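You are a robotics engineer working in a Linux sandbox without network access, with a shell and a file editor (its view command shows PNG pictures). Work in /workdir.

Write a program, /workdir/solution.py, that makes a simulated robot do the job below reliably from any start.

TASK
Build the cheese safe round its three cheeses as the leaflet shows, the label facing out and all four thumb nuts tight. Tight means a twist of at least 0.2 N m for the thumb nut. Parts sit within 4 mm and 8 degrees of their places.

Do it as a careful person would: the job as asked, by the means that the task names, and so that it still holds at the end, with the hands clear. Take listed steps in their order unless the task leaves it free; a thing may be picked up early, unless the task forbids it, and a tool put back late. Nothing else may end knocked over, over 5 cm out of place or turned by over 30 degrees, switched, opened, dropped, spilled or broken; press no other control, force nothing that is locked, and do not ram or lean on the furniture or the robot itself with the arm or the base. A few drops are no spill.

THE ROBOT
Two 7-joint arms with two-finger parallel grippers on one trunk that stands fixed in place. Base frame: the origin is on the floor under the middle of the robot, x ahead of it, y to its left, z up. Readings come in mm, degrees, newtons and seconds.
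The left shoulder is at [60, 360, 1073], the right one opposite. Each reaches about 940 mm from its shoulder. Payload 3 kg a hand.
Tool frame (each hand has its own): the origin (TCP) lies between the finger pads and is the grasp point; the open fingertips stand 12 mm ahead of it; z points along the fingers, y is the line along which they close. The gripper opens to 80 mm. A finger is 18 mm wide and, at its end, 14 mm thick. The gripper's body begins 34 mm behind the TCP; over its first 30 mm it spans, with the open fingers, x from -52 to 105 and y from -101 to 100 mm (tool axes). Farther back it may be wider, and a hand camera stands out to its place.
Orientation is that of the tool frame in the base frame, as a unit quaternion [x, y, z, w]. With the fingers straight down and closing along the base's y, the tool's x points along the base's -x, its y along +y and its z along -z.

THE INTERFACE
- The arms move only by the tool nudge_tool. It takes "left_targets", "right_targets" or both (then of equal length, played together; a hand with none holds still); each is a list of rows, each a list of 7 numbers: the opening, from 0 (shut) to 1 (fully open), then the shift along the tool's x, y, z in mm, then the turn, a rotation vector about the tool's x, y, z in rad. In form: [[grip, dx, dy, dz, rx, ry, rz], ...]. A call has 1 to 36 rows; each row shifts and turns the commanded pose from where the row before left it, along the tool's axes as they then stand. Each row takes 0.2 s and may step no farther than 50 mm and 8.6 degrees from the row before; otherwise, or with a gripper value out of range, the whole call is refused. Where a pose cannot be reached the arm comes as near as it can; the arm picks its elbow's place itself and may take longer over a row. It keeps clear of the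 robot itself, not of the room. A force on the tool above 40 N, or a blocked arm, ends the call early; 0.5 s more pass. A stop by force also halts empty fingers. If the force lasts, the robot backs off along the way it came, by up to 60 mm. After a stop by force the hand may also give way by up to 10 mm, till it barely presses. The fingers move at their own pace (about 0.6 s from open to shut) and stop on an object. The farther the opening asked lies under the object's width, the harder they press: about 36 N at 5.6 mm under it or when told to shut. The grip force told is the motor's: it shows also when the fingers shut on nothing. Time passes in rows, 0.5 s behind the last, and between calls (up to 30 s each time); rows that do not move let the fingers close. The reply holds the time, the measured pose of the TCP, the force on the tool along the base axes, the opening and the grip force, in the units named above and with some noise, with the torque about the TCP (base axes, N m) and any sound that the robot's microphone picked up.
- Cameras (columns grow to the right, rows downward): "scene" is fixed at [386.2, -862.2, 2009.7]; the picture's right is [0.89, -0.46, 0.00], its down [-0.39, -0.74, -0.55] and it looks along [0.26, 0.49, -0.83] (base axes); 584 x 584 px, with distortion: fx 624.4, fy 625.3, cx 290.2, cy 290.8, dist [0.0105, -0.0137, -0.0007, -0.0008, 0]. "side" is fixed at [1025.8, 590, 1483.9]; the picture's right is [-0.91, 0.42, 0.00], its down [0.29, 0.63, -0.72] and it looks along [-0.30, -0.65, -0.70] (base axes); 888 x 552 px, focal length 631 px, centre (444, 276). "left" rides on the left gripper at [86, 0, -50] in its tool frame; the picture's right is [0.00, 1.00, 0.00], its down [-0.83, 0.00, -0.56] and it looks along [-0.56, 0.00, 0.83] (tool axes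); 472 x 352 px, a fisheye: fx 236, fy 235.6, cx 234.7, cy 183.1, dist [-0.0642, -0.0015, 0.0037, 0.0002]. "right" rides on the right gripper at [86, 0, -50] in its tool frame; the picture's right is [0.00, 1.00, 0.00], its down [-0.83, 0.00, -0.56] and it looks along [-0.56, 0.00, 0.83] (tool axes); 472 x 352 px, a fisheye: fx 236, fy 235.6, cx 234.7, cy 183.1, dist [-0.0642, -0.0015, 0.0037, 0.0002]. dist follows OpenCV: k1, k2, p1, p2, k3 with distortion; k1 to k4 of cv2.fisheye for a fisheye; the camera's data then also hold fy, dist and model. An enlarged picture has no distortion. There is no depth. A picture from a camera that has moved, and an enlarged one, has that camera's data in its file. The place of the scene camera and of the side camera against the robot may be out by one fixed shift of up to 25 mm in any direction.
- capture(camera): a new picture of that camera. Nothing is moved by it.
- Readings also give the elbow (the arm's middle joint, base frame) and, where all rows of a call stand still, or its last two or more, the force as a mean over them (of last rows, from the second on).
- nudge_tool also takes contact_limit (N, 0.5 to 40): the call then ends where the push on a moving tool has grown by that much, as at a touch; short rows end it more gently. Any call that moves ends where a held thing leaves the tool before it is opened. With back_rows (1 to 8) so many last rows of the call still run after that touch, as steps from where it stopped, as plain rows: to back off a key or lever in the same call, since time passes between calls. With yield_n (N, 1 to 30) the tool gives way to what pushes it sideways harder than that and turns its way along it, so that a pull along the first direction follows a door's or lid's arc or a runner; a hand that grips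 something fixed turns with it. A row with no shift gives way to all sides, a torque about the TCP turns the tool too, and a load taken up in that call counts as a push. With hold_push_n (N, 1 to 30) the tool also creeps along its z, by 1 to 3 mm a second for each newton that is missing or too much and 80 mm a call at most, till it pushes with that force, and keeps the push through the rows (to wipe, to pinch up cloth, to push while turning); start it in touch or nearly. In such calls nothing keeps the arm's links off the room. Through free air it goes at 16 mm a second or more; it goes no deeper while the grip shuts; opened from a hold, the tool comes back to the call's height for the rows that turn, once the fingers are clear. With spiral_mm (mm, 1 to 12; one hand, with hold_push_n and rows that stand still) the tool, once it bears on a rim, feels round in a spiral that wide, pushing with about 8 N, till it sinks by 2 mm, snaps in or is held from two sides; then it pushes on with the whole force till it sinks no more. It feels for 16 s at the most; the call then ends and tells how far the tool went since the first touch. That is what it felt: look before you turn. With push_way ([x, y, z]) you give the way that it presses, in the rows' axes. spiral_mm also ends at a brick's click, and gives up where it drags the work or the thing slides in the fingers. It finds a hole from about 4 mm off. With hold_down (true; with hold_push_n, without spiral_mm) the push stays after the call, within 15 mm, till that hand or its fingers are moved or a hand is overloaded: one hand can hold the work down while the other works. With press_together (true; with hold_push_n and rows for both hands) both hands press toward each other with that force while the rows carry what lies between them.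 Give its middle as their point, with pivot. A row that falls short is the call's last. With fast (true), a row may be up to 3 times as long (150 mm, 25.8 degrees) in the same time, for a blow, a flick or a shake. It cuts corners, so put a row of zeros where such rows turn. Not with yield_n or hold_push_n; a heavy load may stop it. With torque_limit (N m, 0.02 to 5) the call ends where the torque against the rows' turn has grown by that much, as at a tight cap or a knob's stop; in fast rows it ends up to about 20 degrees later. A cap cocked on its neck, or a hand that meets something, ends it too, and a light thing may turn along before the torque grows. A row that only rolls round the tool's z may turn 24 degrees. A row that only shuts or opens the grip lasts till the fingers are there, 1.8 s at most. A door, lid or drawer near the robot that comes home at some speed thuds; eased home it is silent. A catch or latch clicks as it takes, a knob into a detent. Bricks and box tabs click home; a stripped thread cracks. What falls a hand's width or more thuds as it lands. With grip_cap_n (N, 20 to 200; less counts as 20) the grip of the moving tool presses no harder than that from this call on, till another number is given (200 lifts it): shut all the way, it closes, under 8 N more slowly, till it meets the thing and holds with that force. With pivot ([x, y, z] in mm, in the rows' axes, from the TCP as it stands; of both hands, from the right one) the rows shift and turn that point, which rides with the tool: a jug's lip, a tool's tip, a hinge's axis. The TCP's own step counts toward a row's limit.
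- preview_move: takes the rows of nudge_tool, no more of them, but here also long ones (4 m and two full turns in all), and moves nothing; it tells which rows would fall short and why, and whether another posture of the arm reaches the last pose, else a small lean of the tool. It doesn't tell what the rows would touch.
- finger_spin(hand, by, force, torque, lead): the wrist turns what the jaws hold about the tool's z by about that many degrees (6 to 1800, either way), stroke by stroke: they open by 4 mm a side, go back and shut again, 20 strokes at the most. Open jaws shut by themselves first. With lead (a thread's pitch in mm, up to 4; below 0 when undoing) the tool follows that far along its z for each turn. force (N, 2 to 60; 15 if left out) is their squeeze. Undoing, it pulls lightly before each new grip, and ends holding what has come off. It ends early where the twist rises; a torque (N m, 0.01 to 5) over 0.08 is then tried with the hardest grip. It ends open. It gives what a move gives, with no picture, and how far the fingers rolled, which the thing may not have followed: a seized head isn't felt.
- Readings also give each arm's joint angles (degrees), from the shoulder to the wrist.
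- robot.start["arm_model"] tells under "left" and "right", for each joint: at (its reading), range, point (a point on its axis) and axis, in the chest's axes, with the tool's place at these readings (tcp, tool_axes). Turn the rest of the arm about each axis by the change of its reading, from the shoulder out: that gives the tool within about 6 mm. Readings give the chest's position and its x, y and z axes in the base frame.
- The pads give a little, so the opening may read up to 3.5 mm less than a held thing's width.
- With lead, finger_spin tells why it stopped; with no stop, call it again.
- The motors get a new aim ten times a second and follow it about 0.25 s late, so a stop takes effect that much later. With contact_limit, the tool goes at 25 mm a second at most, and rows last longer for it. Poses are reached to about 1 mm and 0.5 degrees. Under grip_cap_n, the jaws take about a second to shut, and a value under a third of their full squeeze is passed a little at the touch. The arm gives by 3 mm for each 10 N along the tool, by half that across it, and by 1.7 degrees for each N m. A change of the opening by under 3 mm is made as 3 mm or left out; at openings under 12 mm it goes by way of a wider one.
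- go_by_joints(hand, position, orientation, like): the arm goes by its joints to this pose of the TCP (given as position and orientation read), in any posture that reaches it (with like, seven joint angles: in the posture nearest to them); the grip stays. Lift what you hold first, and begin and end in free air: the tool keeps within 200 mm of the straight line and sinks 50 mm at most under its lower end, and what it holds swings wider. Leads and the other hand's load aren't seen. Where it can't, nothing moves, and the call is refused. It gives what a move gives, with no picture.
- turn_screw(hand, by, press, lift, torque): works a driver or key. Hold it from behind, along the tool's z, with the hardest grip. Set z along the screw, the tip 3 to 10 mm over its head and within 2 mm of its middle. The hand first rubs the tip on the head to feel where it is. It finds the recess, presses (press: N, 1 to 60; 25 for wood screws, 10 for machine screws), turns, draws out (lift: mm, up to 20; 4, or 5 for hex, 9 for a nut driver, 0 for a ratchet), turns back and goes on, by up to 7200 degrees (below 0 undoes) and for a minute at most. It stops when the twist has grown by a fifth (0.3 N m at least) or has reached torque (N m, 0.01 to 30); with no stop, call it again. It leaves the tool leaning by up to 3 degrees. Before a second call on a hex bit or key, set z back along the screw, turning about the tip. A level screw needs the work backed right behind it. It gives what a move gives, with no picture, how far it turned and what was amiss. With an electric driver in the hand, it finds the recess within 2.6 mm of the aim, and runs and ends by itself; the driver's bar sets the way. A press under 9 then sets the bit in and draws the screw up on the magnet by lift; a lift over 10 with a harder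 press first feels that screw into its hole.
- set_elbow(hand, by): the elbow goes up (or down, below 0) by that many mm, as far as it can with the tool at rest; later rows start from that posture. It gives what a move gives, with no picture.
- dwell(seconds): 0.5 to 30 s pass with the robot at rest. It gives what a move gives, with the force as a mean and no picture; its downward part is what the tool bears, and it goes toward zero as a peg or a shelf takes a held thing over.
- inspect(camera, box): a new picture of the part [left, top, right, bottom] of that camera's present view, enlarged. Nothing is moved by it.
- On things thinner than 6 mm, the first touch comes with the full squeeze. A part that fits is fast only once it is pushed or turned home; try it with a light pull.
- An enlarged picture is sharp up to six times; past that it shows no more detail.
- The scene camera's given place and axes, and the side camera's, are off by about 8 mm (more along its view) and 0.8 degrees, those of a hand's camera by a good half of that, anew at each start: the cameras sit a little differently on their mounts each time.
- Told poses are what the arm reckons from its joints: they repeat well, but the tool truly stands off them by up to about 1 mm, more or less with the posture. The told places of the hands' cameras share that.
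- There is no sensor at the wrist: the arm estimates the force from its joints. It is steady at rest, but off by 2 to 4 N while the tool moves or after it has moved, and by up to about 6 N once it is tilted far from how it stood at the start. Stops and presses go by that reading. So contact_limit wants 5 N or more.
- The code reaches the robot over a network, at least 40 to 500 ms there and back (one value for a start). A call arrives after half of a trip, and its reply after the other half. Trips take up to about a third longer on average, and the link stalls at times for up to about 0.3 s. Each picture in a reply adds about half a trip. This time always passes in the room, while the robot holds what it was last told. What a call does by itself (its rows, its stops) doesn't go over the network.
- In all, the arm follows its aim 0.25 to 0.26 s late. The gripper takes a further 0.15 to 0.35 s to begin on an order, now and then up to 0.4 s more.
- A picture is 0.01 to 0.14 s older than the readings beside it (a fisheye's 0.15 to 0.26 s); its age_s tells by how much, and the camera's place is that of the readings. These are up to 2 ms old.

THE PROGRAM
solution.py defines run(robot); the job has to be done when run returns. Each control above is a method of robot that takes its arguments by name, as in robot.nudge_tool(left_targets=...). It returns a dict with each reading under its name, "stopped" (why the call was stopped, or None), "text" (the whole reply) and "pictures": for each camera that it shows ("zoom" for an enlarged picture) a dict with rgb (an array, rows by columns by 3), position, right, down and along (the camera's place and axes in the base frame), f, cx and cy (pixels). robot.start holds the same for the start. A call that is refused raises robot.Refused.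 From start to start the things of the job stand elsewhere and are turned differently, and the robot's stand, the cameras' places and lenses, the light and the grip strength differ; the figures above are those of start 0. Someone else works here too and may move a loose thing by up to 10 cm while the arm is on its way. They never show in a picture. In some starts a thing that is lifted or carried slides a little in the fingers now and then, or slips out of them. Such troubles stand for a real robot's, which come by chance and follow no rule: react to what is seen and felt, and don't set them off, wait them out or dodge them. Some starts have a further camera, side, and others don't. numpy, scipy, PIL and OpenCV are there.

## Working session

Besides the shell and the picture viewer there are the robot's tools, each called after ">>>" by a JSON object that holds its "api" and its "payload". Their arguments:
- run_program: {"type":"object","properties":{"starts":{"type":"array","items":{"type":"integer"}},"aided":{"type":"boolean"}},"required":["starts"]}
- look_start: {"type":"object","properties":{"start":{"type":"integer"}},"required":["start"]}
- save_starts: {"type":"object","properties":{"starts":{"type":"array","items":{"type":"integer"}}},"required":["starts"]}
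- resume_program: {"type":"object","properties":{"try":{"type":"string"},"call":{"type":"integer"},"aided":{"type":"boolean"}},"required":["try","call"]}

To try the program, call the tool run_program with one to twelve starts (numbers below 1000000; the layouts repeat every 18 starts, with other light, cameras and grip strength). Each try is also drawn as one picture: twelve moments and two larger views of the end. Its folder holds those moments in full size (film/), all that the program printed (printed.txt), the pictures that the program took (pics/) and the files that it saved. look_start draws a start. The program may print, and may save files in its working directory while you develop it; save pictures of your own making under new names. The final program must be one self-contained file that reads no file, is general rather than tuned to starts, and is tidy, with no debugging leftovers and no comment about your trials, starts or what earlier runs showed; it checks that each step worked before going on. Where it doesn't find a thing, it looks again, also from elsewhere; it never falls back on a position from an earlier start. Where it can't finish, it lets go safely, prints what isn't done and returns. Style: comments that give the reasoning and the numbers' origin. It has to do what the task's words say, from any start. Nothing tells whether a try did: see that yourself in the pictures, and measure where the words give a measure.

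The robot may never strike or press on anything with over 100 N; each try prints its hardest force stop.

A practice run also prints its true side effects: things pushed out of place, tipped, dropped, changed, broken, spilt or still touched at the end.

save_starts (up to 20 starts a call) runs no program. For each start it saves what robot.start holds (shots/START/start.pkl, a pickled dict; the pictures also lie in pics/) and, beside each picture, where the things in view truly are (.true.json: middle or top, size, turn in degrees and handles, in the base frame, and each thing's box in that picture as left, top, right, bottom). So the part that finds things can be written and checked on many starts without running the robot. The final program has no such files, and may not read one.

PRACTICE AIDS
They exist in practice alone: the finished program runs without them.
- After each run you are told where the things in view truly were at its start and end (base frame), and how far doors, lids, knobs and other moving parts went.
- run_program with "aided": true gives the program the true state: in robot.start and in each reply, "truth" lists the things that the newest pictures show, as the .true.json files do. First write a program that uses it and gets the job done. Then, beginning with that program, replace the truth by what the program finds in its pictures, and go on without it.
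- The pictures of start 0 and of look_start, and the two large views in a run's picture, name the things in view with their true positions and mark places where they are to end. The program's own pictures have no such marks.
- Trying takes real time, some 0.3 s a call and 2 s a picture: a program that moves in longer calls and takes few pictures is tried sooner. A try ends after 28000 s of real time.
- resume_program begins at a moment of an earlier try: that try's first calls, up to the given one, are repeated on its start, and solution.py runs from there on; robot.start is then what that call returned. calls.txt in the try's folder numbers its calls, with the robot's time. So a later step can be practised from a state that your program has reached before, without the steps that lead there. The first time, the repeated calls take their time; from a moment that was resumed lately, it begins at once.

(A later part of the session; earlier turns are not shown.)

```bash
cd /workdir/dev; sed -n 1,420p builder.py
```

```text
# ----------------------------------------------------------------------------
# Grips
# ----------------------------------------------------------------------------

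NUT_HOLD = 15.0     # the TCP's height over a nut's underside
# The same for the cheeses, with their widths there: low down, where the cone is nearly upright too.
CHEESE_HOLDS = {"goat cheese": (15, 44.8), "washed cheese": (16, 44), "ashed cheese": (17, 42)}


def roof_grips():
    """By the handle. Where the arm is too short for that the hand leans; the light roof turns with the pads."""
    return [Grip(tool_pose(0, 0, 27, yaw, 0, lean), 16, 19, hover=70, drawback=abs(lean),
                 settled=tool_pose(0, 0, 27, yaw))
            for lean in (0, 3, -3, 6, -6, 9, -9, 12, -12) for yaw in (0, 180)]


def rim_grips():
    """One finger in the base's recess, one outside its long edge. Off the middle,
    away from the camera's side, so that the camera clears the rod."""
    return [Grip(tool_pose(-side * along, 69.7 * edge, 27.5, 90 - 90 * side), 46.6, 5, hover=60)
            for along in (15, 22, 30) for side in (-1, 1) for edge in (-1, 1)]


def rack_grips():
    """By an end bar, 11 mm towards the camera, so that the rod passes between the hand's body and the camera."""
    return [Grip(tool_pose(82 * end, 11 * side, 25.5, 90 * side), 8, 15, hover=70)
            for end in (-1, 1) for side in (-1, 1)]


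def cheese_grips(kind):
    """A little towards the rack's middle, which keeps the hand's body off the rods, or farther, past the posts.
    A cheese is round, so the hand may come from any side; squarely across the slate is best."""
    height, width = CHEESE_HOLDS[kind]
    depth = SHAPES[kind].high[2] - height + 12
    return [Grip(turn("z", about) @ tool_pose(-inward * np.sign(CHEESES[kind]), 0, height, yaw), width, depth,
                 hover=depth + 25, drawback=abs(about) / 10 + 4 * inward, shut=width - 3.5)
            for inward in (3, 7) for about in range(-90, 90, 15) for yaw in (0, 180)]


def post_grips():
    """At the very top, so that the hand's body stays 4 mm over the rod when the post is home."""
    return [Grip(tool_pose(0, 0, POST_HEIGHT - 8, yaw), 26, 20) for yaw in (0, 90, 180, 270)]


def corner_grips(panel):
    """A top corner, with the hand tilted back in the panel's plane. That reaches
    farther, and leaves the top rail free for the other hand."""
    half = panel.shape.high[0]
    return [Grip(tool_pose(end * (half - inward), 0, PANEL_HEIGHT - 0.8 * inward, 90 - 90 * end, -tilt), 6,
                 1.3 * inward + 12, drawback=(12 - inward) + abs(tilt - 45) / 5, margin=12 if panel.has_fallen else 6.5)
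            for end in (-1, 1) for inward in (12, 9, 6) for tilt in (35, 45, 55, 65)]


def rail_grip(panel, end):
    """The top rail, upright, so near one end that the camera looks down on that end's face."""
    return Grip(tool_pose(end * (panel.shape.high[0] - 42), 0, PANEL_HEIGHT - 8, 90 - 90 * end), 6, 20)


def nut_grips():
    """The fingertips end 3 mm over the nut's underside. It has no front, so its own x is taken along the tool's."""
    return [Grip(tool_pose(0, 0, NUT_HOLD, yaw), 25, 15, settled=tool_pose(0, 0, NUT_HOLD, 0))
            for yaw in range(0, 360, 15)]


class Makeshift(Grip):
    """Only good for standing a part up, or for bringing it nearer."""


def handy(arm, part, grips):
    """Those grips with which the hand comes from above, keeps its wrist bent and stays clear of the part itself."""
    return [grip for grip in grips for tool in [part.pose @ grip.pose]
            if tool[2, 2] < -0.3 and arm.reaches(tool) and arm.want_of_bend(tool) < 20
            and clearance(grip.pose, grip.opening, part.shape.skin) > 1]


def post_makeshifts(post):
    """For one that has toppled or stands too far off; the fingers stop 5 mm short. At 40 degrees to its axis,
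    the hand can both take it lying and stand it up. Either end of one that lies may serve as its top."""
    ends = [np.eye(4)] + [shift(z=POST_HEIGHT) @ turn("y", 180)] * post.has_fallen
    return [Makeshift(end @ pose, 26, 26, hover=50, settled=pose, margin=margin,
                      drawback=abs(abs(tilt) - 40) / 2 + (118 - height) / 3 + 4 * (6.5 - margin))
            for tilt, yaw, height, margin in product(range(-115, 125, 10), range(0, 360, 90), (118, 108, 65), (6.5, 3))
            for pose in [tool_pose(0, 0, height, yaw, tilt) @ shift(z=-5)] for end in ends]


def round_makeshifts(part):
    """The same for a nut or a cheese. Best is a grip with which it comes upright between -15 and 45 degrees
    of tilt, as the hand then clears the table. A grip by its two faces can only move it to where there is room."""
    if part.kind == "nut":
        heights, width, short, squeeze = (6, 11), 25, 7, np.inf
    else:
        heights, width, short, squeeze = CHEESE_HOLDS[part.kind][:1], CHEESE_HOLDS[part.kind][1], 3, 3.5
    level = np.degrees(np.arctan2(part.pose[2, 1], part.pose[2, 0]))
    holds = [(tool_pose(0, 0, height, level + yaw, tilt), width, max(abs(tilt - 15) - 30, 0) / 2 + (height - heights[0]) / 3)
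             for tilt, yaw, height in product(range(-175, 185, 10), range(0, 360, 15), heights)]
    holds += [(frame(part.shape.middle) @ turn("z", level + about) @ turn("x", 90) @ tool_pose(0, 0, 0, yaw),
               part.shape.high[2], 40) for about in range(0, 360, 15) for yaw in (0, 180)]
    # Where there is little room, the fingers open less widely, and take it only with their tips.
    return [Makeshift(pose @ shift(z=-short - less), span, 0.7 * width + 8, hover=0.7 * width + 33, margin=6.5 - less,
                      shut=max(span - squeeze, 0), drawback=drawback + 30 * slope + 4 * less)
            for pose, span, drawback in holds for slope in [abs(part.pose[2, :3] @ pose[:3, 1])] if slope < 0.45
            for less in (0, 3)]


def makeshift_grips(part):
    grips = round_makeshifts(part) if part.shape.is_round else post_makeshifts(part) if part.kind == "post" else []
    return sorted(grips, key=lambda grip: grip.drawback)


def pressing_grips(part):
    """The tips of the wide open fingers on a part that lies flat: about its middle, or along a rim; where it is
    lowest, if it is propped up. For each place and turn of the hand, a list of tilts, which reach farther."""
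    if part.has_fallen:
        width, thickness, height = part.shape.high
        face = shift(z=height / 2) @ turn("x", -90 * np.sign(part.pose[2, 1])) @ shift(z=thickness)
        half, spots = (width, height / 2), [face @ turn("z", 90)]
    else:
        face, half, spots = shift(z=part.shape.top), part.shape.boxes[0, 1, :2], []
    for quarter in range(4):
        along, out = half[quarter % 2], half[1 - quarter % 2]
        spare = along - 56      # beside the fingers
        spots += [face @ turn("z", 90 * quarter) @ shift(x, out - 10)
                  for x in ((0, spare, -spare) if spare > 20 else (0,) if spare > 0 else ())]
    spots = [raised(part.pose @ spot, 6) for spot in spots]
    lowest = min(spot[2, 3] for spot in spots)
    # A tilted fingertip touches with its lower edge, 9 mm off its middle.
    return [[Grip(inverse(part.pose) @ tool_pose(*spot[:3, 3], yaw_of(spot) + yaw, tilt) @ shift(5 * np.sign(tilt), 0, -12),
                  67, 0, drawback=abs(tilt)) for tilt in (0, 20, -20, 28, -28, 35, -35)]
            for spot in spots if spot[2, 3] < lowest + 7 for yaw in (90, 270)]


# ----------------------------------------------------------------------------
# The job
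# ----------------------------------------------------------------------------

CHEESES = {"goat cheese": -52, "ashed cheese": 0, "washed cheese": 52}     # along the rack, as the leaflet shows
# Each panel with the rods that it stands between. The front is the base's -y side.
WALLS = [("long panel", ((-95, 70), (95, 70))), ("short panel", ((95, -70), (95, 70))),
         ("short panel", ((-95, -70), (-95, 70))), ("labelled panel", ((-95, -70), (95, -70)))]
POST_YAWS = {(-95, -70): 0, (95, -70): 90, (95, 70): 180, (-95, 70): 270}     # both grooves face along the walls

# All fits have about 1 mm of play. Where a part lands on a rim, these steps to the side are tried in turn.
SIDESTEPS = [(0, 0), (0, 0), (0.7, 0.7), (-0.7, -0.7), (0.7, -0.7), (-0.7, 0.7), (1.3, 0), (-1.3, 0), (0, 1.3), (0, -1.3)]
GROOVE_STEPS = [0, 0, 1.2, -1.2, 0.5, -0.5, 2.3, -2.3]

# A panel goes in one corner at a time. Each stage names the corner that it tests (0 near, 1 far) and its
# poses: the near corner's distance from its groove's floor, its depth, and how much higher the far corner is.
# Backing the near end against its groove's floor gives the far corner all of the play.
ENTRY = [(0, [(2.5, 4, 10)]), (1, [(-0.2, 4, 7), (-0.3, 7, 1.5)]), (1, [(0.3, 15, 0.5)])]

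PITCH = 1.0         # of the rods' M6 thread
STROKE = 280.0      # what the wrist can turn through, with 15 degrees to spare at each end
TIGHT = 0.2         # N m, as the task asks


def edge_goal(panel):
    """A panel that lies flat can't be pinched. Its goal is the table's front edge before the left arm, with the grip
    at a top corner 35 mm out in the air. If it is propped up, it first goes 70 mm downhill, off its prop."""
    slope = panel.pose[:2, 1] * np.sign(panel.pose[2, 1])
    if np.linalg.norm(slope) > np.sin(np.radians(7)):
        aim = panel.middle[:2] + 70 * slope / np.linalg.norm(slope)
        return lambda carried, yaws: 20 * (np.linalg.norm(carried(panel.shape.middle)[..., :2] - aim, axis=-1) - 8).clip(0)
    grip = min(corner_grips(panel), key=lambda grip: grip.drawback - (panel.pose @ grip.pose)[2, 1])
    fingers = (panel.pose @ grip.pose)[:3, 2]
    heading = np.degrees(np.arctan2(fingers[1], fingers[0])) - yaw_of(panel.pose)

    def goal_cost(carried, yaws):
        x, y, _ = np.moveaxis(carried(grip.pose[:3, 3]), -1, 0)
        misses = np.abs(x - TABLE_AREA[0][0] + 35) - 6, np.abs(y - 210) - 210, np.abs(wrap(yaws + heading)) - 15
        return 20 * np.clip(misses, 0, None).sum(0)

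    return goal_cost


def reach_goal(arm, grips, things=np.zeros((0, 3))):
    """Any place where the arm has 35 mm to spare at one of these grips, and the hand has room among the things."""
    def goal_cost(carried, yaws):
        places = np.array([carried(grip.pose[:3, 3]) for grip in grips])
        return (20 * (35 - arm.spare_reach(places)).clip(0) + 5 * (110 - room(places)).clip(0)).min(0)

    room = room_map(things, ROOM)
    return goal_cost


class Builder(Bench):
    def __init__(self, robot):
        super().__init__(robot)
        self.surveys = 0
        self.shaken = False     # has something come down near the cheeses?
        self.label_side = -1    # the sign of y on the labelled panel's outer face

    def steps(self):
        steps = [("look round", self.survey), ("clear the roof out of the way", self.park_roof),
                 ("bring the base within reach", self.fetch_base), ("rack", self.fit_rack),
                 ("slide the base to the work place", self.slide_to_work)]
        steps += [(kind, partial(self.set_cheese, kind)) for kind in CHEESES]
        steps += [(f"post {i + 1}", partial(self.set_post, rod)) for i, rod in enumerate(RODS)]
        steps += [(kind, partial(self.set_panel, kind, rods)) for kind, rods in WALLS]
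        steps += [("roof", self.set_roof)]
        steps += [(f"nut {i + 1}", partial(self.set_nut, rod)) for i, rod in enumerate(RODS)]
        return steps

    def carry_out(self, step):
        """A step takes up from wherever its part is, so after a mishap it can simply be begun again."""
        for attempt in range(8):
            try:
                if attempt:
                    self.get_clear()
                    self.shaken |= any(np.linalg.norm((part.middle - self.base.place)[:2]) < 250 for part in self.lost)
                    self.find_lost()
                self.take_posture(self.right)
                step()
                break
            except Mishap as mishap:
                print(f"Starting the step again: {mishap}.")
                for arm in self.arms:
                    arm.misses.append(arm.bound_for)
        else:
            raise Failure("it went wrong eight times")
        # Once a wall stands, the hand can't get at the cheeses any more.
        if self.shaken and not any(part.kind in PANELS for part in self.built()):
            self.shaken = False
            self.carry_out(self.check_cheeses)

    # -- what is where

    def find(self, kind, views, count=1, foot=0.0):
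        """Add so many parts of this kind, standing `foot` mm over the table, to the known ones."""
        for pose, _ in candidates(views, SHAPES[kind], *TABLE_AREA, count + 8, shift(z=foot)):
            part = Part(kind, pose)
            if overlaps(part, self.parts):
                continue
            reach = 14 if kind in PANELS else 6     # a panel's top says little about where it ends
            support = fit(best_views(part, views), {part: freedom(part)}, self.parts, reach)[part]
            if support > 0.4 and not overlaps(part, self.parts):
                self.parts.append(part)
                if len(self.all_of(kind)) == count:
                    return
        raise Mishap(f"a {kind} is not to be seen")

    def survey(self):
        """Each new attempt looks from other places."""
        self.parts, views, sightings = [], [], []
        jog = np.array([-8, 30, 0, 10]) * (-1) ** self.surveys * ((self.surveys + 1) // 2)
        self.surveys += 1
        for arm in self.arms:
            arm.camera.mount = nominal_mount()
        for stances in LOOK_ROUND:
            views += self.look_from(np.array(stances) + jog)
            if not self.parts:
                for view in views:
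                    learn_table_tone(view)
                for kind in ("base", "roof"):
                    found = candidates(views[1:], SHAPES[kind], *TABLE_AREA, 1)
                    if not found:
                        raise Mishap(f"the {kind} is not to be seen")
                    self.parts.append(Part(kind, nearest_turn(found[0][0], -90, 180)))
            for view in views[-2:]:
                for part in self.parts:
                    seen = apply(view.seen_pose(part), part.shape.points)
                    if view.shows(seen).mean() > 0.7 and np.linalg.norm(seen, axis=1).mean() < 520:
                        arm = getattr(self, view.camera.hand)
                        sightings.append(sighting(self.enlarged(arm, apply(part.pose, part.shape.points), 15), part))
        cameras = [trace.view.camera for trace in calibrate(filter(None, sightings))]
        if min(cameras.count(arm.camera) for arm in self.arms) < 2:
            raise Mishap("too little was seen to tell how the cameras sit")
        for kind, count, foot in [("rack", 1, 0), ("slate", 1, 0), *[(cheese, 1, SLATE_TOP) for cheese in CHEESES],
                                  ("post", 4, 0), ("nut", 4, 0), ("labelled panel", 1, STAND_FLOOR),
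                                  ("long panel", 1, STAND_FLOOR)]:
            self.find(kind, views, count, foot)
        # The short panels, half hidden, stand in the stand's two inner slots; each is looked at again before use.
        first, last = self.all_of(*PANELS)
        last.pose = nearest_turn(last.pose, yaw_of(first.pose), 180)
        self.parts += [Part("short panel", between(first.pose, last.pose, share)) for share in (1 / 3, 2 / 3)]
        for cheese in self.all_of(*CHEESES):
            cheese.pose = nearest_turn(placed(*cheese.place, yaw_of(self.all_of("slate")[0].pose)), -90, 180)
        self.parts += [Part("stand", panel.pose @ shift(z=-STAND_FLOOR)) for panel in self.all_of(*PANELS)]

    # -- step 1: the base, where the right arm reaches all four rods

    def park_roof(self):
        """The base has to pass where the roof lies. The roof waits at the table's
        right end, crosswise, with its middle 60 mm inside the edge."""
        arm = self.right
        roof = self.fetch("roof", roof_grips())
        self.lift(arm, 15)
        cloud = self.cloud()
        spots = [placed(x, TABLE_AREA[0][1] + 60, TABLE, yaw) for x in range(680, 780, 30) for yaw in (0, 180)]
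        self.put_down(arm, max(spots, key=lambda spot: clearance(self.tool_for(arm, spot), 16, cloud, roof)
                               - abs(arm.twist(self.tool_for(arm, spot))) / 5))

    def slide_base(self, grip, goal_cost):
        """With the fingers shut on the base or its rack."""
        arm, base = self.right, self.base
        moves = slide_route(arm, base, grip, self.cloud([base, *self.built()]), 0, np.arange(-45, 46, 5), goal_cost)
        if moves is None:
            raise Failure("there is no way to slide the base to where the arm can work on it")
        hold = inverse(arm.aim) @ base.pose
        try:
            self.move({arm: [move @ arm.aim for move in moves[::-2][::-1]]}, step=30, settle=1)
        finally:
            base.pose = arm.pose @ hold
            base.pose = placed(*base.place[:2], TABLE, yaw_of(base.pose))
            self.follow(base)

    def rack_seat(self, grip, spare):
        """The rack's seat, turned either way, at which the arm can keep this grip; None if there is none."""
        seats = placed(0, 0, FLOOR, 0), placed(0, 0, FLOOR, 180)
        return next((seat for seat in seats if self.right.reaches(self.base.pose @ seat @ grip.pose, spare)), None)

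    def fetch_base(self):
        arm, base = self.right, self.base
        for _ in range(6):
            if any(self.rack_seat(grip, 20) is not None for grip in rack_grips()):
                return
            grip = self.take(arm, base, rim_grips())
            if grip:
                self.leave(arm)
                self.slide_base(grip, reach_goal(arm, rack_grips()))
                self.let_go(arm)
                self.check_base(arm)
            else:
                self.drag(base, reach_goal(arm, rim_grips()))
        raise Failure("the base doesn't come along")

    # -- setting parts in

    def loose(self, kind):
        return [part for part in self.all_of(kind) if part.seat is None]

    def on_base(self, part):
        return (np.abs(apply(inverse(self.base.pose), self.pose_of(part)[:3, 3])[:2]) < self.base.shape.high[:2]).all()

    def check_base(self, arm):
        """See where the base is now; under the roof it is hidden, and the roof tells instead."""
        self.base.pose = placed(*self.base.place[:2], TABLE, yaw_of(self.base.pose))
        self.follow(self.base)
        board = next((part for part in self.built() if part.kind == "roof"), self.base)
        if not (self.look(arm, board) or self.look(arm, board, reach=18)):
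            self.lost.append(board)
            raise Mishap("the base isn't where it was")
        self.follow(board)

    def plan_drag(self, part, goal_cost):
        """The arm, grip and moves that bring a flat part nearest to its goal. Loose nuts don't count, as they
        can be moved, nor does what it already lies on."""
        level, half = part.footprint()
        cloud = self.cloud([part, *self.loose("nut")])
        cloud = cloud[(np.abs(apply(inverse(level), cloud))[:, :2] > half + 8).any(1)]
        overhang, turns = (75, np.arange(-180, 181, 10)) if part.kind in PANELS else (0, np.arange(-30, 31, 10))
        best, least = None, np.inf
        for grips, arm in product(pressing_grips(part), self.arms):
            grip = self.best_grip(arm, part, handy(arm, part, grips))
            moves = grip and slide_route(arm, part, grip, cloud, overhang, turns, goal_cost)
            if moves and len(moves) > 1:
                end = moves[-1] @ part.pose
                cost = goal_cost(partial(apply, end), yaw_of(end)) + 10 * (len(moves) + grip.drawback)
                if cost < least:
                    best, least = (arm, grip, moves), cost
        if best is None:
            raise Failure(f"the {part.kind} can be neither taken nor slid where it is")
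        return best

    def drag(self, part, goal_cost):
        """The pads grip wood better than the table does, so a flat part follows fingertips that press on it."""
        arm, grip, moves = self.plan_drag(part, goal_cost)
        swept = np.vstack([apply(move @ part.pose, part.shape.skin) for move in moves])
        for nut in self.loose("nut"):
            for mover in self.right, self.left:
                if room_map(swept, ROOM)(nut.place) < 30 and self.take(mover, nut, nut_grips()):
                    self.lift(mover, 15)
                    self.put_down(mover, self.free_spot(mover, swept))
                    break
        tool = part.pose @ grip.pose
        self.take_posture(arm)
        self.travel(arm, arm.within_reach(raised(tool, 20)), grip.opening)
        self.lost.append(part)
        if not self.feel(arm, raised(tool, 3)):
            self.feel(arm, raised(tool, -14), step=1.0)
        hold = inverse(arm.pose) @ part.pose
        self.play({arm: arm.rows([move @ arm.aim for move in moves], 15, 5)},
                  hold_push_n=15, push_way=(-arm.aim[2, :3]).tolist())
        part.pose = arm.pose @ hold
        self.play({arm: arm.rows([arm.within_reach(raised(arm.aim, 40))], 20)})
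        self.get_clear()
        self.find_lost()

    def way_to_take(self, kind, grips):
        """An arm, a loose part and its grips, or None. What has toppled comes first, as it may be in the way."""
        def makeshifts(parts):
            for part in parts:
                yield min(((arm, part, handy(arm, part, makeshift_grips(part))) for arm in self.arms),
                          key=lambda choice: self.rate_grips(*choice)[0])

        parts = sorted(self.loose(kind), key=lambda part: np.linalg.norm(part.place - self.base.place))
        standing = [part for part in parts if not part.has_fallen]
        choices = chain(makeshifts(part for part in parts if part.has_fallen),
                        product((self.right, self.left), standing, [grips]), makeshifts(standing))
        return next((choice for choice in choices if self.best_grip(*choice)), None)

    def fetch(self, kind, grips):
        """Get a part of this kind into the right hand, and clear of what bore it. The left hand
        passes on, over the table, what lies too far; what has toppled is stood up first."""
        for _ in range(8):
            for arm in self.arms:
                if arm.held and (arm is self.left or arm.held.kind != kind or isinstance(arm.grip, Makeshift)):
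                    self.put_down(arm, self.free_spot(arm))
            if self.right.held:
                return self.right.held
            choice = self.way_to_take(kind, grips)
            if choice:
                arm, part, _ = choice
                self.take_posture(arm)
                if self.take(*choice):
                    if self.on_base(part):
                        self.withdraw(arm)
                    self.lift(arm, 24 if kind == "post" else 15)    # over the nuts, and the slate
            elif flat := [part for part in self.loose(kind) if kind in ("roof", "rack") or part.shape is TOPPLED["post"]]:
```

```bash
cd /workdir/dev; sed -n 420,880p builder.py
```

```text
            elif flat := [part for part in self.loose(kind) if kind in ("roof", "rack") or part.shape is TOPPLED["post"]]:
                self.drag(flat[0], reach_goal(self.right, grips, self.cloud(flat)))
            else:
                raise Failure(f"no {kind} can be taken where it is")
        raise Failure(f"no {kind} came to hand")

    def bring_over(self, seat, height, see_hold=True, see_base=True):
        """Hold the part `height` mm over its seat, by pictures of how it sits in the fingers and of the base."""
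        arm = self.right
        for _ in range(3):
            before = self.tool_for(arm, self.base.pose @ seat, height)
            self.travel(arm, before)
            if see_hold:
                self.check_hold(arm)
            if see_base:
                self.check_base(arm)
            distance, angle = gap(before, self.tool_for(arm, self.base.pose @ seat, height))
            if distance < 3 and angle < 2:
                return

    def lower(self, goal):
        """Slide the held part down its guides. A stop may be no more than a rub, so it gets three tries."""
        arm = self.right
        for _ in range(3):
            if self.feel(arm, goal) < 2.5:
                return
            self.lift(arm, 3)
        raise Mishap(f"the {arm.held.kind} sticks on its way down")

    def ease_in(self, target, above, below, may_swing):
        """Lower the held part from `above` to `below` mm over the target. Where it lands on a rim
        instead, the hand feels that or the part swings in the fingers: try again a little to the side.
        Returns the target as it was met."""
        arm = self.right
        for sidestep in SIDESTEPS:
            aim = target @ shift(*sidestep)
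            self.move({arm: [self.tool_for(arm, aim, above)]}, settle=1)
            touched, hold = self.feel(arm, self.tool_for(arm, aim, below), 6.0, 1.5) > 4, arm.held.pose
            swung = may_swing and not touched and self.check_hold(arm, SWUNG) > 1.5
            arm.held.pose = hold
            if not touched and not swung:
                return aim
            self.lift(arm, above - below + 8 if may_swing else 3)
            if may_swing:
                self.check_hold(arm)
        raise Mishap(f"the {arm.held.kind} doesn't go in")

    def see_seated(self, part, seat, viewpoint):
        """See that the part has stayed in its seat; from a second side, if in doubt.
        Along the line of sight a picture is good to about 1.5 mm."""
        arm = self.right
        for pose in (viewpoint, raised(viewpoint, 110) @ turn("z", 50 * np.sign(arm.twist(viewpoint)))):
            if gap(arm.aim, pose)[0] > 1:
                self.travel(arm, arm.within_reach(pose))
            part.pose = self.base.pose @ seat
            seen = self.look(arm, part, sigma=STANDING_ROUND if part.shape.is_round else SEATED)
            distance, angle = gap(part.pose, self.base.pose @ seat)
            if seen and distance < 3.5 and angle < 5:
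                return
            if part.kind != "roof":     # which hides the base
                self.check_base(arm)
        raise Mishap(f"the {part.kind} doesn't sit right")

    def release(self, seat):
        arm, part = self.right, self.right.held
        self.let_go(arm)
        self.see_seated(part, seat, arm.aim)
        part.seat = seat

    # -- step 2: the rack

    def fit_rack(self):
        arm, rack = self.right, self.all_of("rack")[0]
        if arm.held and self.rack_seat(arm.grip, 8) is None:
            self.put_down(arm, rack.home)       # the base has been moved
        if not arm.held:
            self.fetch_base()
            rack.pose = nearest_turn(rack.pose, yaw_of(self.base.pose), 180)
        grips = [grip for grip in rack_grips() if self.rack_seat(grip, 15) is not None]
        for grip in grips:
            grip.drawback = abs(yaw_of(self.rack_seat(grip, 15))) / 10     # it is turned round only if need be
        self.fetch("rack", grips)
        seat = self.rack_seat(arm.grip, 8)
        self.bring_over(seat, ROD_TOP)
        self.move({arm: [self.tool_for(arm, self.base.pose @ seat, 19)]}, step=25, settle=1)
        self.check_hold(arm)
        self.check_base(arm)
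        self.ease_in(self.base.pose @ seat, 9, -1, may_swing=True)
        self.release(seat)

    def slide_to_work(self):
        arm, rack = self.right, self.all_of("rack")[0]

        def spare_reach(carried):
            return np.min([arm.spare_reach(carried((*rod, ROD_TOP + POST_HEIGHT))) for rod in RODS], 0)

        def goal_cost(carried, yaws):
            spare = spare_reach(carried)
            return np.where(spare > 25, 4 * np.abs(wrap(yaws + 90)) + 3 * np.maximum(80 - spare, 0), np.inf)

        grip = self.take(arm, rack, rack_grips())
        if not grip:
            self.drag(self.base, reach_goal(arm, rack_grips()))
            raise Mishap("the rack's bar was out of reach")
        self.leave(arm)
        self.follow(rack)
        self.slide_base(Grip(rack.seat @ grip.pose, grip.width, grip.depth), goal_cost)
        self.let_go(arm)
        self.lift(arm, 100)
        self.check_base(arm)
        if spare_reach(partial(apply, self.base.pose)) < 15:
            raise Mishap("the base hasn't come along")

    # -- step 3: the cheeses

    def set_cheese(self, kind):
        """Each keeps the turn that it had on the slate, as far as the rods leave the hand room for that."""
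        arm = self.right
        self.fetch(kind, cheese_grips(kind))
        cloud = self.cloud()

        def cost(seat):
            tool = self.tool_for(arm, self.base.pose @ seat)
            cramped = clearance(tool, arm.grip.opening, cloud) < 1.5 or not arm.reaches(tool)
            return abs(yaw_of(seat)) + 1000 * cramped

        seat = min((placed(CHEESES[kind], 0, FLOOR + SLAT_TOP, yaw) for yaw in range(-180, 180, 15)), key=cost)
        self.bring_over(seat, 20)
        self.move({arm: [self.tool_for(arm, self.base.pose @ seat, 5)]})
        self.feel(arm, self.tool_for(arm, self.base.pose @ seat, -0.5), 6.0, 1.5)
        self.release(seat)

    def check_cheeses(self):
        """Look at those that have been set; one that has been pushed loses its seat and is set again."""
        arm = self.right
        for cheese in self.all_of(*CHEESES):
            if cheese.seat is not None:
                seat, cheese.seat = cheese.seat, None
                self.see_seated(cheese, seat, self.lookout(arm, self.base.pose @ tool_pose(seat[0, 3], 0, 110, 0)))
                cheese.seat = seat
            elif cheese.home is not None:
                self.set_cheese(cheese.kind)

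    # -- step 4: the posts

    def set_post(self, rod):
        arm, seat, mouth = self.right, placed(*rod, FLOOR, POST_YAWS[rod]), ROD_TOP - FLOOR
        self.fetch("post", [grip for grip in post_grips() if abs(arm.twist(self.base.pose @ seat @ grip.pose)) < 135])
        self.travel(arm, self.against_table(arm, self.tool_for(arm, self.base.pose @ seat, mouth + 28)))
        self.check_hold(arm)
        self.bring_over(seat, mouth + 14, see_hold=False)
        target = self.ease_in(self.base.pose @ seat, mouth + 3, mouth - 6, may_swing=False)
        self.lower(self.tool_for(arm, target, 12))
        self.stir_in(self.base.pose @ seat)
        self.release(seat)

    def stir_in(self, target):
        """The socket has less play than the rod, so the post often lands on its rim, 6 mm high. Lightly
        pressed, and swung round its top by a degree, its foot goes round the rod until it drops in."""
        arm = self.right
        for press in (0.6, 1.0, 0.3, 1.4, 0.6, 1.0):
            if self.feel(arm, self.tool_for(arm, target, -1.5), 6.0, 1.5) < 4:
                return
            pressed = self.tool_for(arm, target, self.pose_of(arm.held)[2, 3] - target[2, 3] - press)
            swings = [turn("z", way) @ turn("y", 1.0) @ turn("z", -way) for way in range(0, 540, 45)]
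            self.move({arm: [pressed @ swing for swing in swings] + [pressed]})
        raise Mishap("the post doesn't go into its socket")

    # -- steps 5 and 6: the panels

    def hand_over_pose(self, yaw):
        """The left hand's, with the panel turned like this and low over the barest place that both arms reach."""
        left, panel, cloud = self.left, self.left.held, self.cloud()
        room = room_map(cloud, ROOM)
        tools = [self.tool_for(left, placed(*spot, TABLE + 10, yaw)) for spot in lattice((680, -160), (780, -40), 20)]
        tools.sort(key=lambda tool: -room(apply(tool @ panel.pose, panel.shape.skin)).min())
        for height, tool in product(range(0, 200, 5), tools):
            tool = raised(tool, height)
            if (left.reaches(tool, 25) and not left.misses_at(raised(tool, 20)) and clearance(tool, left.grip.opening, cloud, panel) > 8
                    and clearance(tool @ shift(z=-left.grip.hover), left.grip.opening, cloud) > 12):
                return tool
        raise Failure("there is no room to hand the panel over")

    def hand_over(self, panel):
        """The left hand holds the panel out, far end to the right, just over the table;
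        the right one looks at its face and at its end, and takes it by the top rail."""
        left, right = self.left, self.right
        end = -np.sign(left.grip.pose[0, 3])
        grip = rail_grip(panel, end)
        pose = self.hand_over_pose(-90 * end)
        self.travel(left, raised(pose, 20))
        if self.feel(left, pose, step=4.0):     # it has sagged
            self.lift(left, 6)
        self.leave(left)
        try:
            above = panel.pose @ grip.pose @ shift(z=-grip.hover)
            views = []
            for pose in (above @ shift(65, 25, -30) @ turn("z", 65), above):
                self.travel(right, pose, grip.opening, make_room=False)
                views.append(self.enlarged(right, apply(panel.pose, panel.shape.skin), 10))
            if fit(views, {panel: HELD_OUT}, self.in_room(), 16, FROM_AFAR)[panel] < 0.4:
                raise Mishap(f"the {panel.kind} can't be made out in the left hand")
            if panel.kind == "labelled panel":
                self.label_side = label_side(views[0], panel)
            self.reach_round(right, panel, grip)
            self.close_on(right, panel, grip)
        except Mishap:
            panel.pose, panel.hand, left.held = inverse(left.pose) @ panel.pose, left.name, panel
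            raise
        self.let_go(left)

    def take_panel(self, panel):
        """Returns whether a hand has a grip on it. Only the left one comes in level, and only with its y up."""
        def is_handy(arm, grip):
            _, y_up, z_up = (panel.pose @ grip.pose)[2, :3]
            return z_up < -0.4 or arm is self.left and y_up > 0.7

        choices = [(self.left, corner_grips(panel)), (self.right, [rail_grip(panel, -1), rail_grip(panel, 1)])]
        on_base = self.on_base(panel)
        for arm, grips in choices[::-1] if on_base else choices:
            grips = [grip for grip in grips if is_handy(arm, grip)]
            if arm is self.left and self.best_grip(arm, panel, grips):
                self.take_posture(arm, ELBOW_LEFT if panel.has_fallen else ELBOW_RIGHT, slack=5)
            if self.take(arm, panel, grips):
                panel.shape = SHAPES[panel.kind]
                self.feel(arm, arm.within_reach(raised(arm.aim, 160 if on_base else 32)), limit=10.0)
                return True
        return False

    def fetch_panel(self, kind):
        """From the stand by way of the left hand; or from wherever it has ended up."""
        panel = min(self.loose(kind), key=lambda part: (part.home is None, np.linalg.norm(part.place - self.left.shoulder)))
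        for arm in self.arms:
            if arm.held not in (None, panel):
                self.put_down(arm, self.free_spot(arm))
        slides = 0
        while not panel.hand and not self.take_panel(panel):
            if not panel.has_fallen or slides == 6:
                raise Failure(f"the {kind} can't be taken where it is")
            self.drag(panel, edge_goal(panel))
            slides += 1
        if self.left.held:
            self.hand_over(panel)
        return panel

    def check_panel_hold(self):
        """Across the pads by its edges, between them by its end face. Returns that face as it looks now."""
        arm, panel = self.right, self.right.held
        view, before = self.view_of_held(arm), panel.pose
        fit([view], {panel: ACROSS_PADS}, reach=4)
        panel.pose = EndFace(view, panel).measured_pose()
        if panel.pose is None or fit([view], {panel: ACROSS_PADS}, reach=0)[panel] < 0.45:
            panel.pose = before
            raise Mishap(f"the {panel.kind} doesn't sit in the fingers as it did")
        return EndFace(view, panel)

    def wall(self, rods, seen=False):
        """A frame at the floor of the first rod's groove, level with the posts' tops, with x towards
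        the other groove; on request from pictures, as each post has 1 mm of play on its rod."""
        arm = self.right
        tops = [Part("post top", self.base.pose @ placed(*rod, EAVES, POST_YAWS[rod])) for rod in rods]
        for top in tops if seen else ():
            expected, view = top.pose, self.enlarged(arm, apply(top.pose, top.shape.skin), 8)
            if not view or fit([view], {top: IN_SOCKET}, [self.base, arm.held], 4)[top] < 0.7 or gap(expected, top.pose)[0] > 5:
                raise Mishap("a post's top can't be made out")
        near, far = (top.place + GROOVE * max(top.pose[:3, :2].T, key=lambda axis: axis @ (other.place - top.place))
                     for top, other in (tops, tops[::-1]))
        return placed(*near[:2], self.base.place[2] + EAVES, np.degrees(np.arctan2(*(far - near)[1::-1])))

    def tool_at_wall(self, wall, along, depth, rise=0.0, near=0.0, far=0.0):
        """Where the tool has to be for the held panel's lower corner on the camera's side to be `along` from
        its groove's floor and `depth` deep, the far corner `rise` higher, and the two `near` and `far` aside."""
        panel = self.right.held
        half, end = panel.shape.high[0], np.sign(panel.pose[0, 0])
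        lie = turn("z", np.degrees((far - near) / (2 * half))) @ turn("y", -np.degrees(rise / (2 * half)))
        return wall @ shift(along, near, -depth) @ lie @ inverse(panel.pose @ placed(end * half, 0, 0, 90 + 90 * end))

    def enter_grooves(self, rods, aside):
        """Returns the wall's frame and the sidesteps with which both corners went in."""
        arm, misses = self.right, [0, 0]
        while max(misses) < len(GROOVE_STEPS):
            # Right over its slot the panel would hide one of the posts, and the other would hide its foot.
            self.travel(arm, self.tool_at_wall(self.wall(rods), 1, -36, 0, aside, aside))
            face = self.check_panel_hold()
            self.check_base(arm)
            wall, sidesteps = self.wall(rods, seen=True), [GROOVE_STEPS[count] for count in misses]
            along, _, rise = ENTRY[0][1][0]
            self.move({arm: [self.tool_at_wall(wall, along, depth, rise, *sidesteps) for depth in (-36, -4)]}, settle=1)
            for corner, poses in ENTRY:
                # A corner that lands on a post swings the panel by 2 degrees or more; a rub, by a third of that.
                if any(self.feel(arm, self.tool_at_wall(wall, *pose, *sidesteps), 6.0, 1.5) > 1.5 for pose in poses) \
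                        or EndFace(self.view_of_held(arm), arm.held).moved_since(face) > 0.5:
                    misses[corner] += 1
                    break
            else:
                return wall, sidesteps
            self.feel(arm, raised(arm.aim, 50), limit=12.0)
        raise Mishap(f"the {arm.held.kind} doesn't find its grooves")

    def set_panel(self, kind, rods):
        arm, panel = self.right, self.fetch_panel(kind)
        middle = apply(self.base.pose, (*np.mean(rods, 0), DECK))
        outward = (middle - self.base.place) * (1, 1, 0)

        def drawback(rods):
            tool = self.tool_at_wall(self.wall(rods), 0, 0)
            label_inside = kind == "labelled panel" and self.label_side * (tool @ panel.pose)[:3, 1] @ outward < 0
            return abs(arm.twist(tool)) + 1000 * label_inside

        rods = min((rods, rods[::-1]), key=drawback)
        # The panel is measured beside its slot: outside, against the table, where the arm allows that.
        aside = 45 * np.sign(self.wall(rods)[:3, 1] @ outward)
        if not arm.is_at_ease(self.tool_at_wall(self.wall(rods), 1, -36, 0, aside, aside)):
            aside = -aside
        wall, sidesteps = self.enter_grooves(rods, aside)
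        self.lower(self.tool_at_wall(wall, 0.8, EAVES - DECK - 4, 0, *sidesteps))
        if self.feel(arm, self.tool_at_wall(wall, 0.8, EAVES - DECK + 1, 0, *sidesteps), 6.0, 1.5) > 3.5:
            raise Mishap(f"the {kind} doesn't reach the base")
        yaw = yaw_of(inverse(self.base.pose) @ self.pose_of(panel))
        seat = placed(*np.mean(rods, 0), DECK, 90 * round(yaw / 90))
        self.let_go(arm)
        heading = np.degrees(np.arctan2(outward[1], outward[0]))
        faces = [tool_pose(*middle[:2], TABLE + ROD_TOP + 40, heading + turned) for turned in (0, 30, -30, 50, -50)]
        self.see_seated(panel, seat, next(pose for pose in faces if abs(arm.twist(pose)) < 125))
        if kind == "labelled panel":
            self.label_side = label_side(self.enlarged(arm, apply(panel.pose, panel.shape.skin)), panel)
            if self.label_side * panel.pose[:3, 1] @ outward < 0:
                raise Mishap("the label faces inward")
        panel.seat = seat

    # -- step 7: the roof

    def set_roof(self):
        arm, seat, mouth = self.right, shift(z=EAVES), ROD_TOP - EAVES
        if arm.held or self.on_base(self.all_of("roof")[0]):
            self.put_down(arm, self.fetch("roof", roof_grips()).home)
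        # The held roof hides everything, so the rods are looked at first, from where the hand will be.
        self.travel(arm, self.base.pose @ tool_pose(0, 0, ROD_TOP + 90, 0), 80)
        self.check_base(arm)
        self.fetch("roof", roof_grips())
        seat = min((seat, seat @ turn("z", 180)),
                   key=lambda seat: abs(arm.twist(self.tool_for(arm, self.base.pose @ seat))))
        self.bring_over(seat, mouth + 14, see_base=False)
        target = self.ease_in(self.base.pose @ seat, mouth + 4, mouth - 8, may_swing=True)
        self.lower(self.tool_for(arm, target, 4))
        if self.feel(arm, self.tool_for(arm, target, -1.5), 6.0, 1.5) > 4:
            raise Mishap("the roof doesn't reach the posts")
        self.release(seat)

    # -- step 8: the nuts

    def is_on_rod(self, nut, rod):
        x, y, z = apply(inverse(self.base.pose), self.pose_of(nut)[:3, 3])
        return np.hypot(x - rod[0], y - rod[1]) < 8 and EAVES < z < ROD_TOP - 3

    def find_rod(self, rod):
        """Its tip, from two sides at right angles; the wrist ends wound back for the first stroke."""
        arm, tip = self.right, Part("rod end", self.base.pose @ shift(*rod, ROD_TOP))
        views = []
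        for twist in (STROKE / 2 - 90, STROKE / 2):
            self.travel(arm, self.tool_for(arm, placed(*tip.place, arm.easy_yaw(tip.place) + twist), 22))
            views.append(self.enlarged(arm, apply(tip.pose, tip.shape.skin), 10))
        if fit(views, {tip: STANDING_ROUND}, reach=5)[tip] < 0.5:
            raise Mishap("the rod's tip can't be made out")
        return placed(*tip.place, arm.easy_yaw(tip.place) + STROKE / 2)

    def start_nut(self, rod):
        """A nut slides 6 mm onto its rod before the thread takes. Set on the tip up to 2 mm off, it
        centres itself when it is turned under a light push."""
        arm = self.right
        for _ in range(3):
            nut = self.fetch("nut", nut_grips())
            place = apply(self.base.pose, (*rod, ROD_TOP))
            self.bring_over(placed(*rod, ROD_TOP, arm.easy_yaw(place) + STROKE / 2 - 90 - yaw_of(self.base.pose)), 22)
            if abs(nut.place[2] - NUT_HOLD) < 2:
                break
            # It has slid, and may hang askew: it is set on the roof, between the rod and the handle, and taken anew.
            spot = apply(self.base.pose, (0.55 * rod[0], 0.8 * rod[1], EAVES + ROOF))
            self.put_down(arm, placed(*spot, yaw_of(self.pose_of(nut))))
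        else:
            raise Mishap("the nut keeps sliding in the fingers")
        tip = self.find_rod(rod)
        self.move({arm: [self.tool_for(arm, tip, 3)]}, settle=1)
        for way in (1, -1, 1):
            self.feel(arm, raised(arm.aim, tip[2, 3] - 7 - (arm.aim @ nut.pose)[2, 3]), 6.0, 1.2)
            if self.pose_of(nut)[2, 3] < tip[2, 3] - 3.5:
                return nut
            self.play({arm: arm.rows([raised(arm.aim, -1.5)], 1.0) + arm.roll(way * STROKE)})
        raise Mishap("the nut doesn't go onto its rod")

    def stroke(self, nut, shut, degrees=STROKE, step=23.9):
        """Wind the wrist back with open fingers if need be, shut them, and turn the nut, following it down its
        thread. Once it is home the pads slip, at a twist that goes with their squeeze and can't harm the thread."""
        arm, rows = self.right, []
        if arm.twist(arm.aim) - degrees < -STROKE / 2 - 5:
            arm.opening = 33.0
            upright = tool_pose(*arm.aim[:2, 3], nut.place[2] + NUT_HOLD, yaw_of(arm.aim))
            rows = arm.still(1) + arm.rows([upright], 5.0) + arm.roll(arm.twist(arm.aim) - STROKE / 2)
        arm.opening = shut
        if self.play({arm: rows + arm.still(1)}, grip_cap_n=32) or not arm.pinches(arm.grip):
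            raise Mishap("the nut isn't between the fingers")
        lead = min(PITCH * degrees / 360, nut.place[2] - self.base.place[2] - EAVES - ROOF)
        stopped = self.play({arm: arm.rows([raised(arm.aim, -lead)], 1.0) + arm.roll(degrees, step) + arm.still(2)})
        nut.pose = shift(*arm.pose[:2, 3], nut.place[2] - lead)
        if stopped:
            raise Mishap(stopped)

    def felt_twist(self, nut):
        """The twist that the nut holds against a short turn, less the reading with open fingers. Friction in
        the wrist's joints hides a changing part of it, so the best of several tries counts."""
        arm, best = self.right, 0.0
        for _ in range(8):
            self.stroke(nut, 0.0, 6, 2)
            held = arm.moment[2]
            self.set_opening(arm, 33.0)
            best = max(best, held - arm.moment[2])
            if best >= TIGHT:
                break
        return best

    def set_nut(self, rod):
        arm = self.right
        nut = next((nut for nut in self.loose("nut") if self.is_on_rod(nut, rod)), None)
        if nut is None or not (arm.held or self.take(arm, nut, nut_grips())):
            nut = self.start_nut(rod)
        self.leave(arm)
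        # Six turns, or eight strokes, bring it onto the roof. They are made with the lightest grip, the last with a firm one.
        twist = 0.0
        for light_strokes in (8, 2, 2):
            if twist < TIGHT:
                for _ in range(light_strokes):
                    self.stroke(nut, 22.0)
                self.stroke(nut, 0.0, step=12)
                twist = max(twist, self.felt_twist(nut))
        if twist < TIGHT / 2:   # a free nut reads a quarter at most
            raise Mishap("the nut doesn't come tight")
        if twist < TIGHT:
            print(f"A nut has come to its stop, but only {twist:.2f} N m of its twist could be felt.")
        self.let_go(arm)
        self.check_base(arm)
        seat = shift(*rod, EAVES + ROOF)
        self.see_seated(nut, seat, arm.aim)
        nut.seat = seat


def run(robot):
    builder = Builder(robot)
    steps = builder.steps()
    for number, (name, step) in enumerate(steps):
        try:
            builder.carry_out(step)
        except Exception as error:      # whatever it was, nothing may stay in the hands
            print(f"Giving up at '{name}': {error}. Not done: {', '.join(name for name, _ in steps[number:])}.")
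            break
    else:
        print("The cheese safe is built.")
    builder.stand_down()
```

```bash
cd /workdir; cat dev/lg; ls runs | grep 018; cat dev/wrapdev.py | head -110; tail -30 runs/018_start42/printed.txt
```

```text
#!/bin/bash
# lg RUN from to [width]
awk "/===== $2 /{p=1} /===== $3 /{p=0} p" /workdir/runs/$1/log.txt | grep '^\[' | sed 's/{.contact_limit.: \([0-9]*\).0}/CL\1/; s/stopped nudge_tool.*as was asked.*/STOP/; s/ M\[[^]]*\]//g; s/  */ /g' | cut -c1-${4:-150}
018_start38
018_start39
018_start40
018_start41
018_start42
018_start43
018_start44
018_start45
018_start46
018_start47
018_start48
018_start49
import os as _os
np.set_printoptions(suppress=True,precision=2,linewidth=200)
_REC=None
def _e(a,b): return to_step(inverse(a)@b)*[1,1,1,57.3,57.3,57.3]
def _p(P): return np.r_[P[:3,3],yaw_of(P),tilt_of(P)]
def _overlay(view,parts,others):
    im=view.rgb.clip(0,255).astype('u1').copy()
    for t in traces_of([view],parts,others,0.6):
        good=t.weight*(np.abs(t.linearise()[0])<np.maximum(.5*t.scale,.7))>.3
        for q,g in zip(t.pixels,good): cv2.circle(im,(int(q[0]*16),int(q[1]*16)),9,(0,255,255) if g else (255,0,255),-1,cv2.LINE_AA,4)
    return im
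_fit0=fit
def fit(views,freedoms,others=(),*a,**k):
    before={p:p.pose for p in freedoms}
    r=_fit0(views,freedoms,others,*a,**k)
    if _REC and not _QUIET and 'widths' not in k and not (len(views)==1 and a==() and k.get('reach')==0):
        for p in freedoms: _REC.note('  fit',p.kind,p.hand or '','sup %.2f'%r[p],'d',_e(before[p],p.pose),'at',to_step(inverse(before[p]@inverse(before[p]))@p.pose@turn('x',180))*[1,1,1,57.3,57.3,57.3] if p.hand else _p(p.pose))
        if views and _REC.n>_SURVEYED[0]:
            ims=[cv2.resize(_overlay(v,list(freedoms),list(dict.fromkeys([*others,*freedoms]))),(472,472)) for v in views]
            _os.makedirs('ov',exist_ok=True); cv2.imwrite(f'ov/{_REC.n:04d}_{list(freedoms)[0].kind.split()[0]}.jpg',np.hstack(ims)[...,::-1],[1,88])
    return r
_SURVEYED=[0]; _QUIET=[]
_mo0=make_out
def make_out(guess,views,others):
    _QUIET.append(1)
    try: part,sup=_mo0(guess,views,others)
    finally: _QUIET.pop()
    close=views[0].lens.get('model')!='fisheye' if views else False
    if _REC:
        _REC.note('  make_out','close' if close else 'wide',part.kind,'sup %.2f'%sup,'middle',part.middle,'yaw %.0f tilt %.0f'%(yaw_of(part.pose),tilt_of(part.pose)),'up',part.pose[2,:3])
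        if close:
            ims=[cv2.resize(_overlay(v,[part],others),(472,472)) for v in views]
            _os.makedirs('ov',exist_ok=True); cv2.imwrite(f'ov/{_REC.n:04d}_found_{part.kind.split()[0]}.jpg',np.hstack(ims)[...,::-1],[1,88])
    return part,sup
_held0=fit_held
def fit_held(view,part,sigma,others):
    p0=part.pose; r=_held0(view,part,sigma,others)
    if _REC:
        _REC.note('  hold',part.kind,'sup %.2f'%r,'d(tool)',_e(np.eye(4),part.pose@inverse(p0)),'at',_e(np.eye(4),part.pose@turn('x',180)))
        _os.makedirs('ov',exist_ok=True); cv2.imwrite(f'ov/{_REC.n:04d}_hold_{part.kind.split()[0]}.jpg',cv2.resize(_overlay(view,[part],others),(472,472))[...,::-1],[1,88])
    return r
_mp0,_ms0,_ls0=EndFace.measured_pose,EndFace.moved_since,label_side
_ei0=EndFace.__init__
def _ei(s,view,panel): _ei0(s,view,panel); s.dev=view,panel
def _mp(s):
    r=_mp0(s); view,panel=s.dev
    _REC.note('  endface foot',s.foot(),None if r is None else _e(np.eye(4),r@inverse(s.pose)),'at',None if r is None else _e(np.eye(4),r@inverse(panel.pose@inverse(s.pose)@inverse(rail_grip(panel,np.sign(r[0,0])).pose))))
    return r
def _ms(s,e):
    r=_ms0(s,e); _REC.note('  moved %.2f'%r); return r
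EndFace.__init__,EndFace.measured_pose,EndFace.moved_since=_ei,_mp,_ms
def label_side(view,panel):
    r=_ls0(view,panel); pose=view.seen_pose(panel); side=np.sign(inverse(pose)[1,3])
    red=lambda xs: view.colours(to_pixels(view.lens,apply(pose,[(x,3*side,RAIL+z) for x in xs for z in(4,7,10)]))[None])[0,:,0].mean()
    _REC.note('  label',r,'seen side',side,'ratio %.2f'%(red(range(-24,25,3))/red((-46,-42,-38,38,42,46)))); return r
_play0=Rig.play
_CAP=[1750]
def _play(s,rows,**o):
    if s.robot.clock>_CAP[0]: _CAP[0]=1e9; raise Failure('dev time cap')
    r=_play0(s,rows,**o)
    _REC.note('play',*[f'{a.name[0]}{len(q)} {a.stance(a.pose)} w{a.width} g{s.robot.last.get(a.name+"_grip_force")} F{a.force} M{np.array(s.robot.last[a.name+"_moment"])}' for a,q in rows.items()],o or '',s.robot.last.get('heard') or '')
    return r
Rig.play=_play
class _Pk(_pickle.Pickler):
    def persistent_id(s,o):
        if isinstance(o,Recorder): return 'robot'
        if isinstance(o,Shape):
            for k,v in SHAPES.items():
                if v is o: return 'shape:'+k
            for k,v in TOPPLED.items():
                if v is o: return 'topld:'+k
        if isinstance(o,type) and globals().get(o.__name__) is o: return 'class:'+o.__name__
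class _Up(_pickle.Unpickler):
    def persistent_load(s,i):
        return _REC if i=='robot' else SHAPES[i[6:]] if i[:6]=='shape:' else TOPPLED[i[6:]] if i[:6]=='topld:' else globals()[i[6:]]
def run(robot):
    global _REC
    robot=_REC=Recorder(robot); first=0
    if RESUME:
        import io,base64
        first,n0,blob=RESUME; b=_Up(io.BytesIO(base64.b64decode(blob))).load(); robot.n=n0
        if 'left_position' in robot.start:
            for a in b.arms: a.read(robot.start)
    else: b=Builder(robot)
    steps=b.steps(); import re
    S=int((re.findall(r'start(\d+)$',_os.getcwd())or[-1])[0]); skip=globals().get('SKIPS',{}).get(S,SKIP if not ONLY or S in ONLY else [])
    try:
        for i,(name,step) in enumerate(steps):
            if i<first or name in skip: continue
            if i>=STOP: break
            with open(f'ck{i:02d}.pkl','wb') as f: _Pk(f).dump(b); _pickle.dump(robot.n,f)
            robot.note('=====',i,name); t=robot.clock
            _SURVEYED[0]=10**9 if i==0 else 0
            b.carry_out(step)
            print(i,name,'%.0f'%(robot.clock-t),end='; ')
        with open(f'ck{i if i>=STOP else i+1:02d}.pkl','wb') as f: _Pk(f).dump(b); _pickle.dump(robot.n,f)
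        if EXTRA: EXTRA(b,S)
        if STOP>50: b.stand_down(); print('DONE %.0f'%robot.clock)
    except Exception as e:
        robot.note('EXC',_traceback.format_exc()); print('\nFAILED',name,repr(e))
        b.stand_down()
_print0=print
def print(*a,**k):
    _print0(*a,**k)
    if _REC and 'end' not in k and 'file' not in k: _REC.note('PRINT',*a)
0 look round 18; Starting the step again: stopped in row 9 (right hand): the held thing left the tool; the commanded pose is now the measured one.
Starting the step again: the roof isn't where it was.
Starting the step again: stopped in row 10 (right hand): the held thing left the tool; the commanded pose is now the measured one.
1 clear the roof out of the way 144; 2 bring the base within reach 0; 3 rack 38; 4 slide the base to the work place 16; 5 goat cheese 22; 6 ashed cheese 28; 7 washed cheese 29; 8 post 1 34; 9 post 2 51; 10 post 3 57; Starting the step again: stopped in row 8 (left hand): the held thing left the tool; the commanded pose is now the measured one.
Starting the step again: stopped in row 16 (right hand): the held thing left the tool; the commanded pose is now the measured one.
11 post 4 149; Starting the step again: the held thing left the tool (injected).
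Starting the step again: stopped in row 8 (left hand): the held thing left the tool; the commanded pose is now the measured one.
The left arm keeps its posture.

FAILED long panel Refused('row 18 steps farther than a row can; nothing moved')
```

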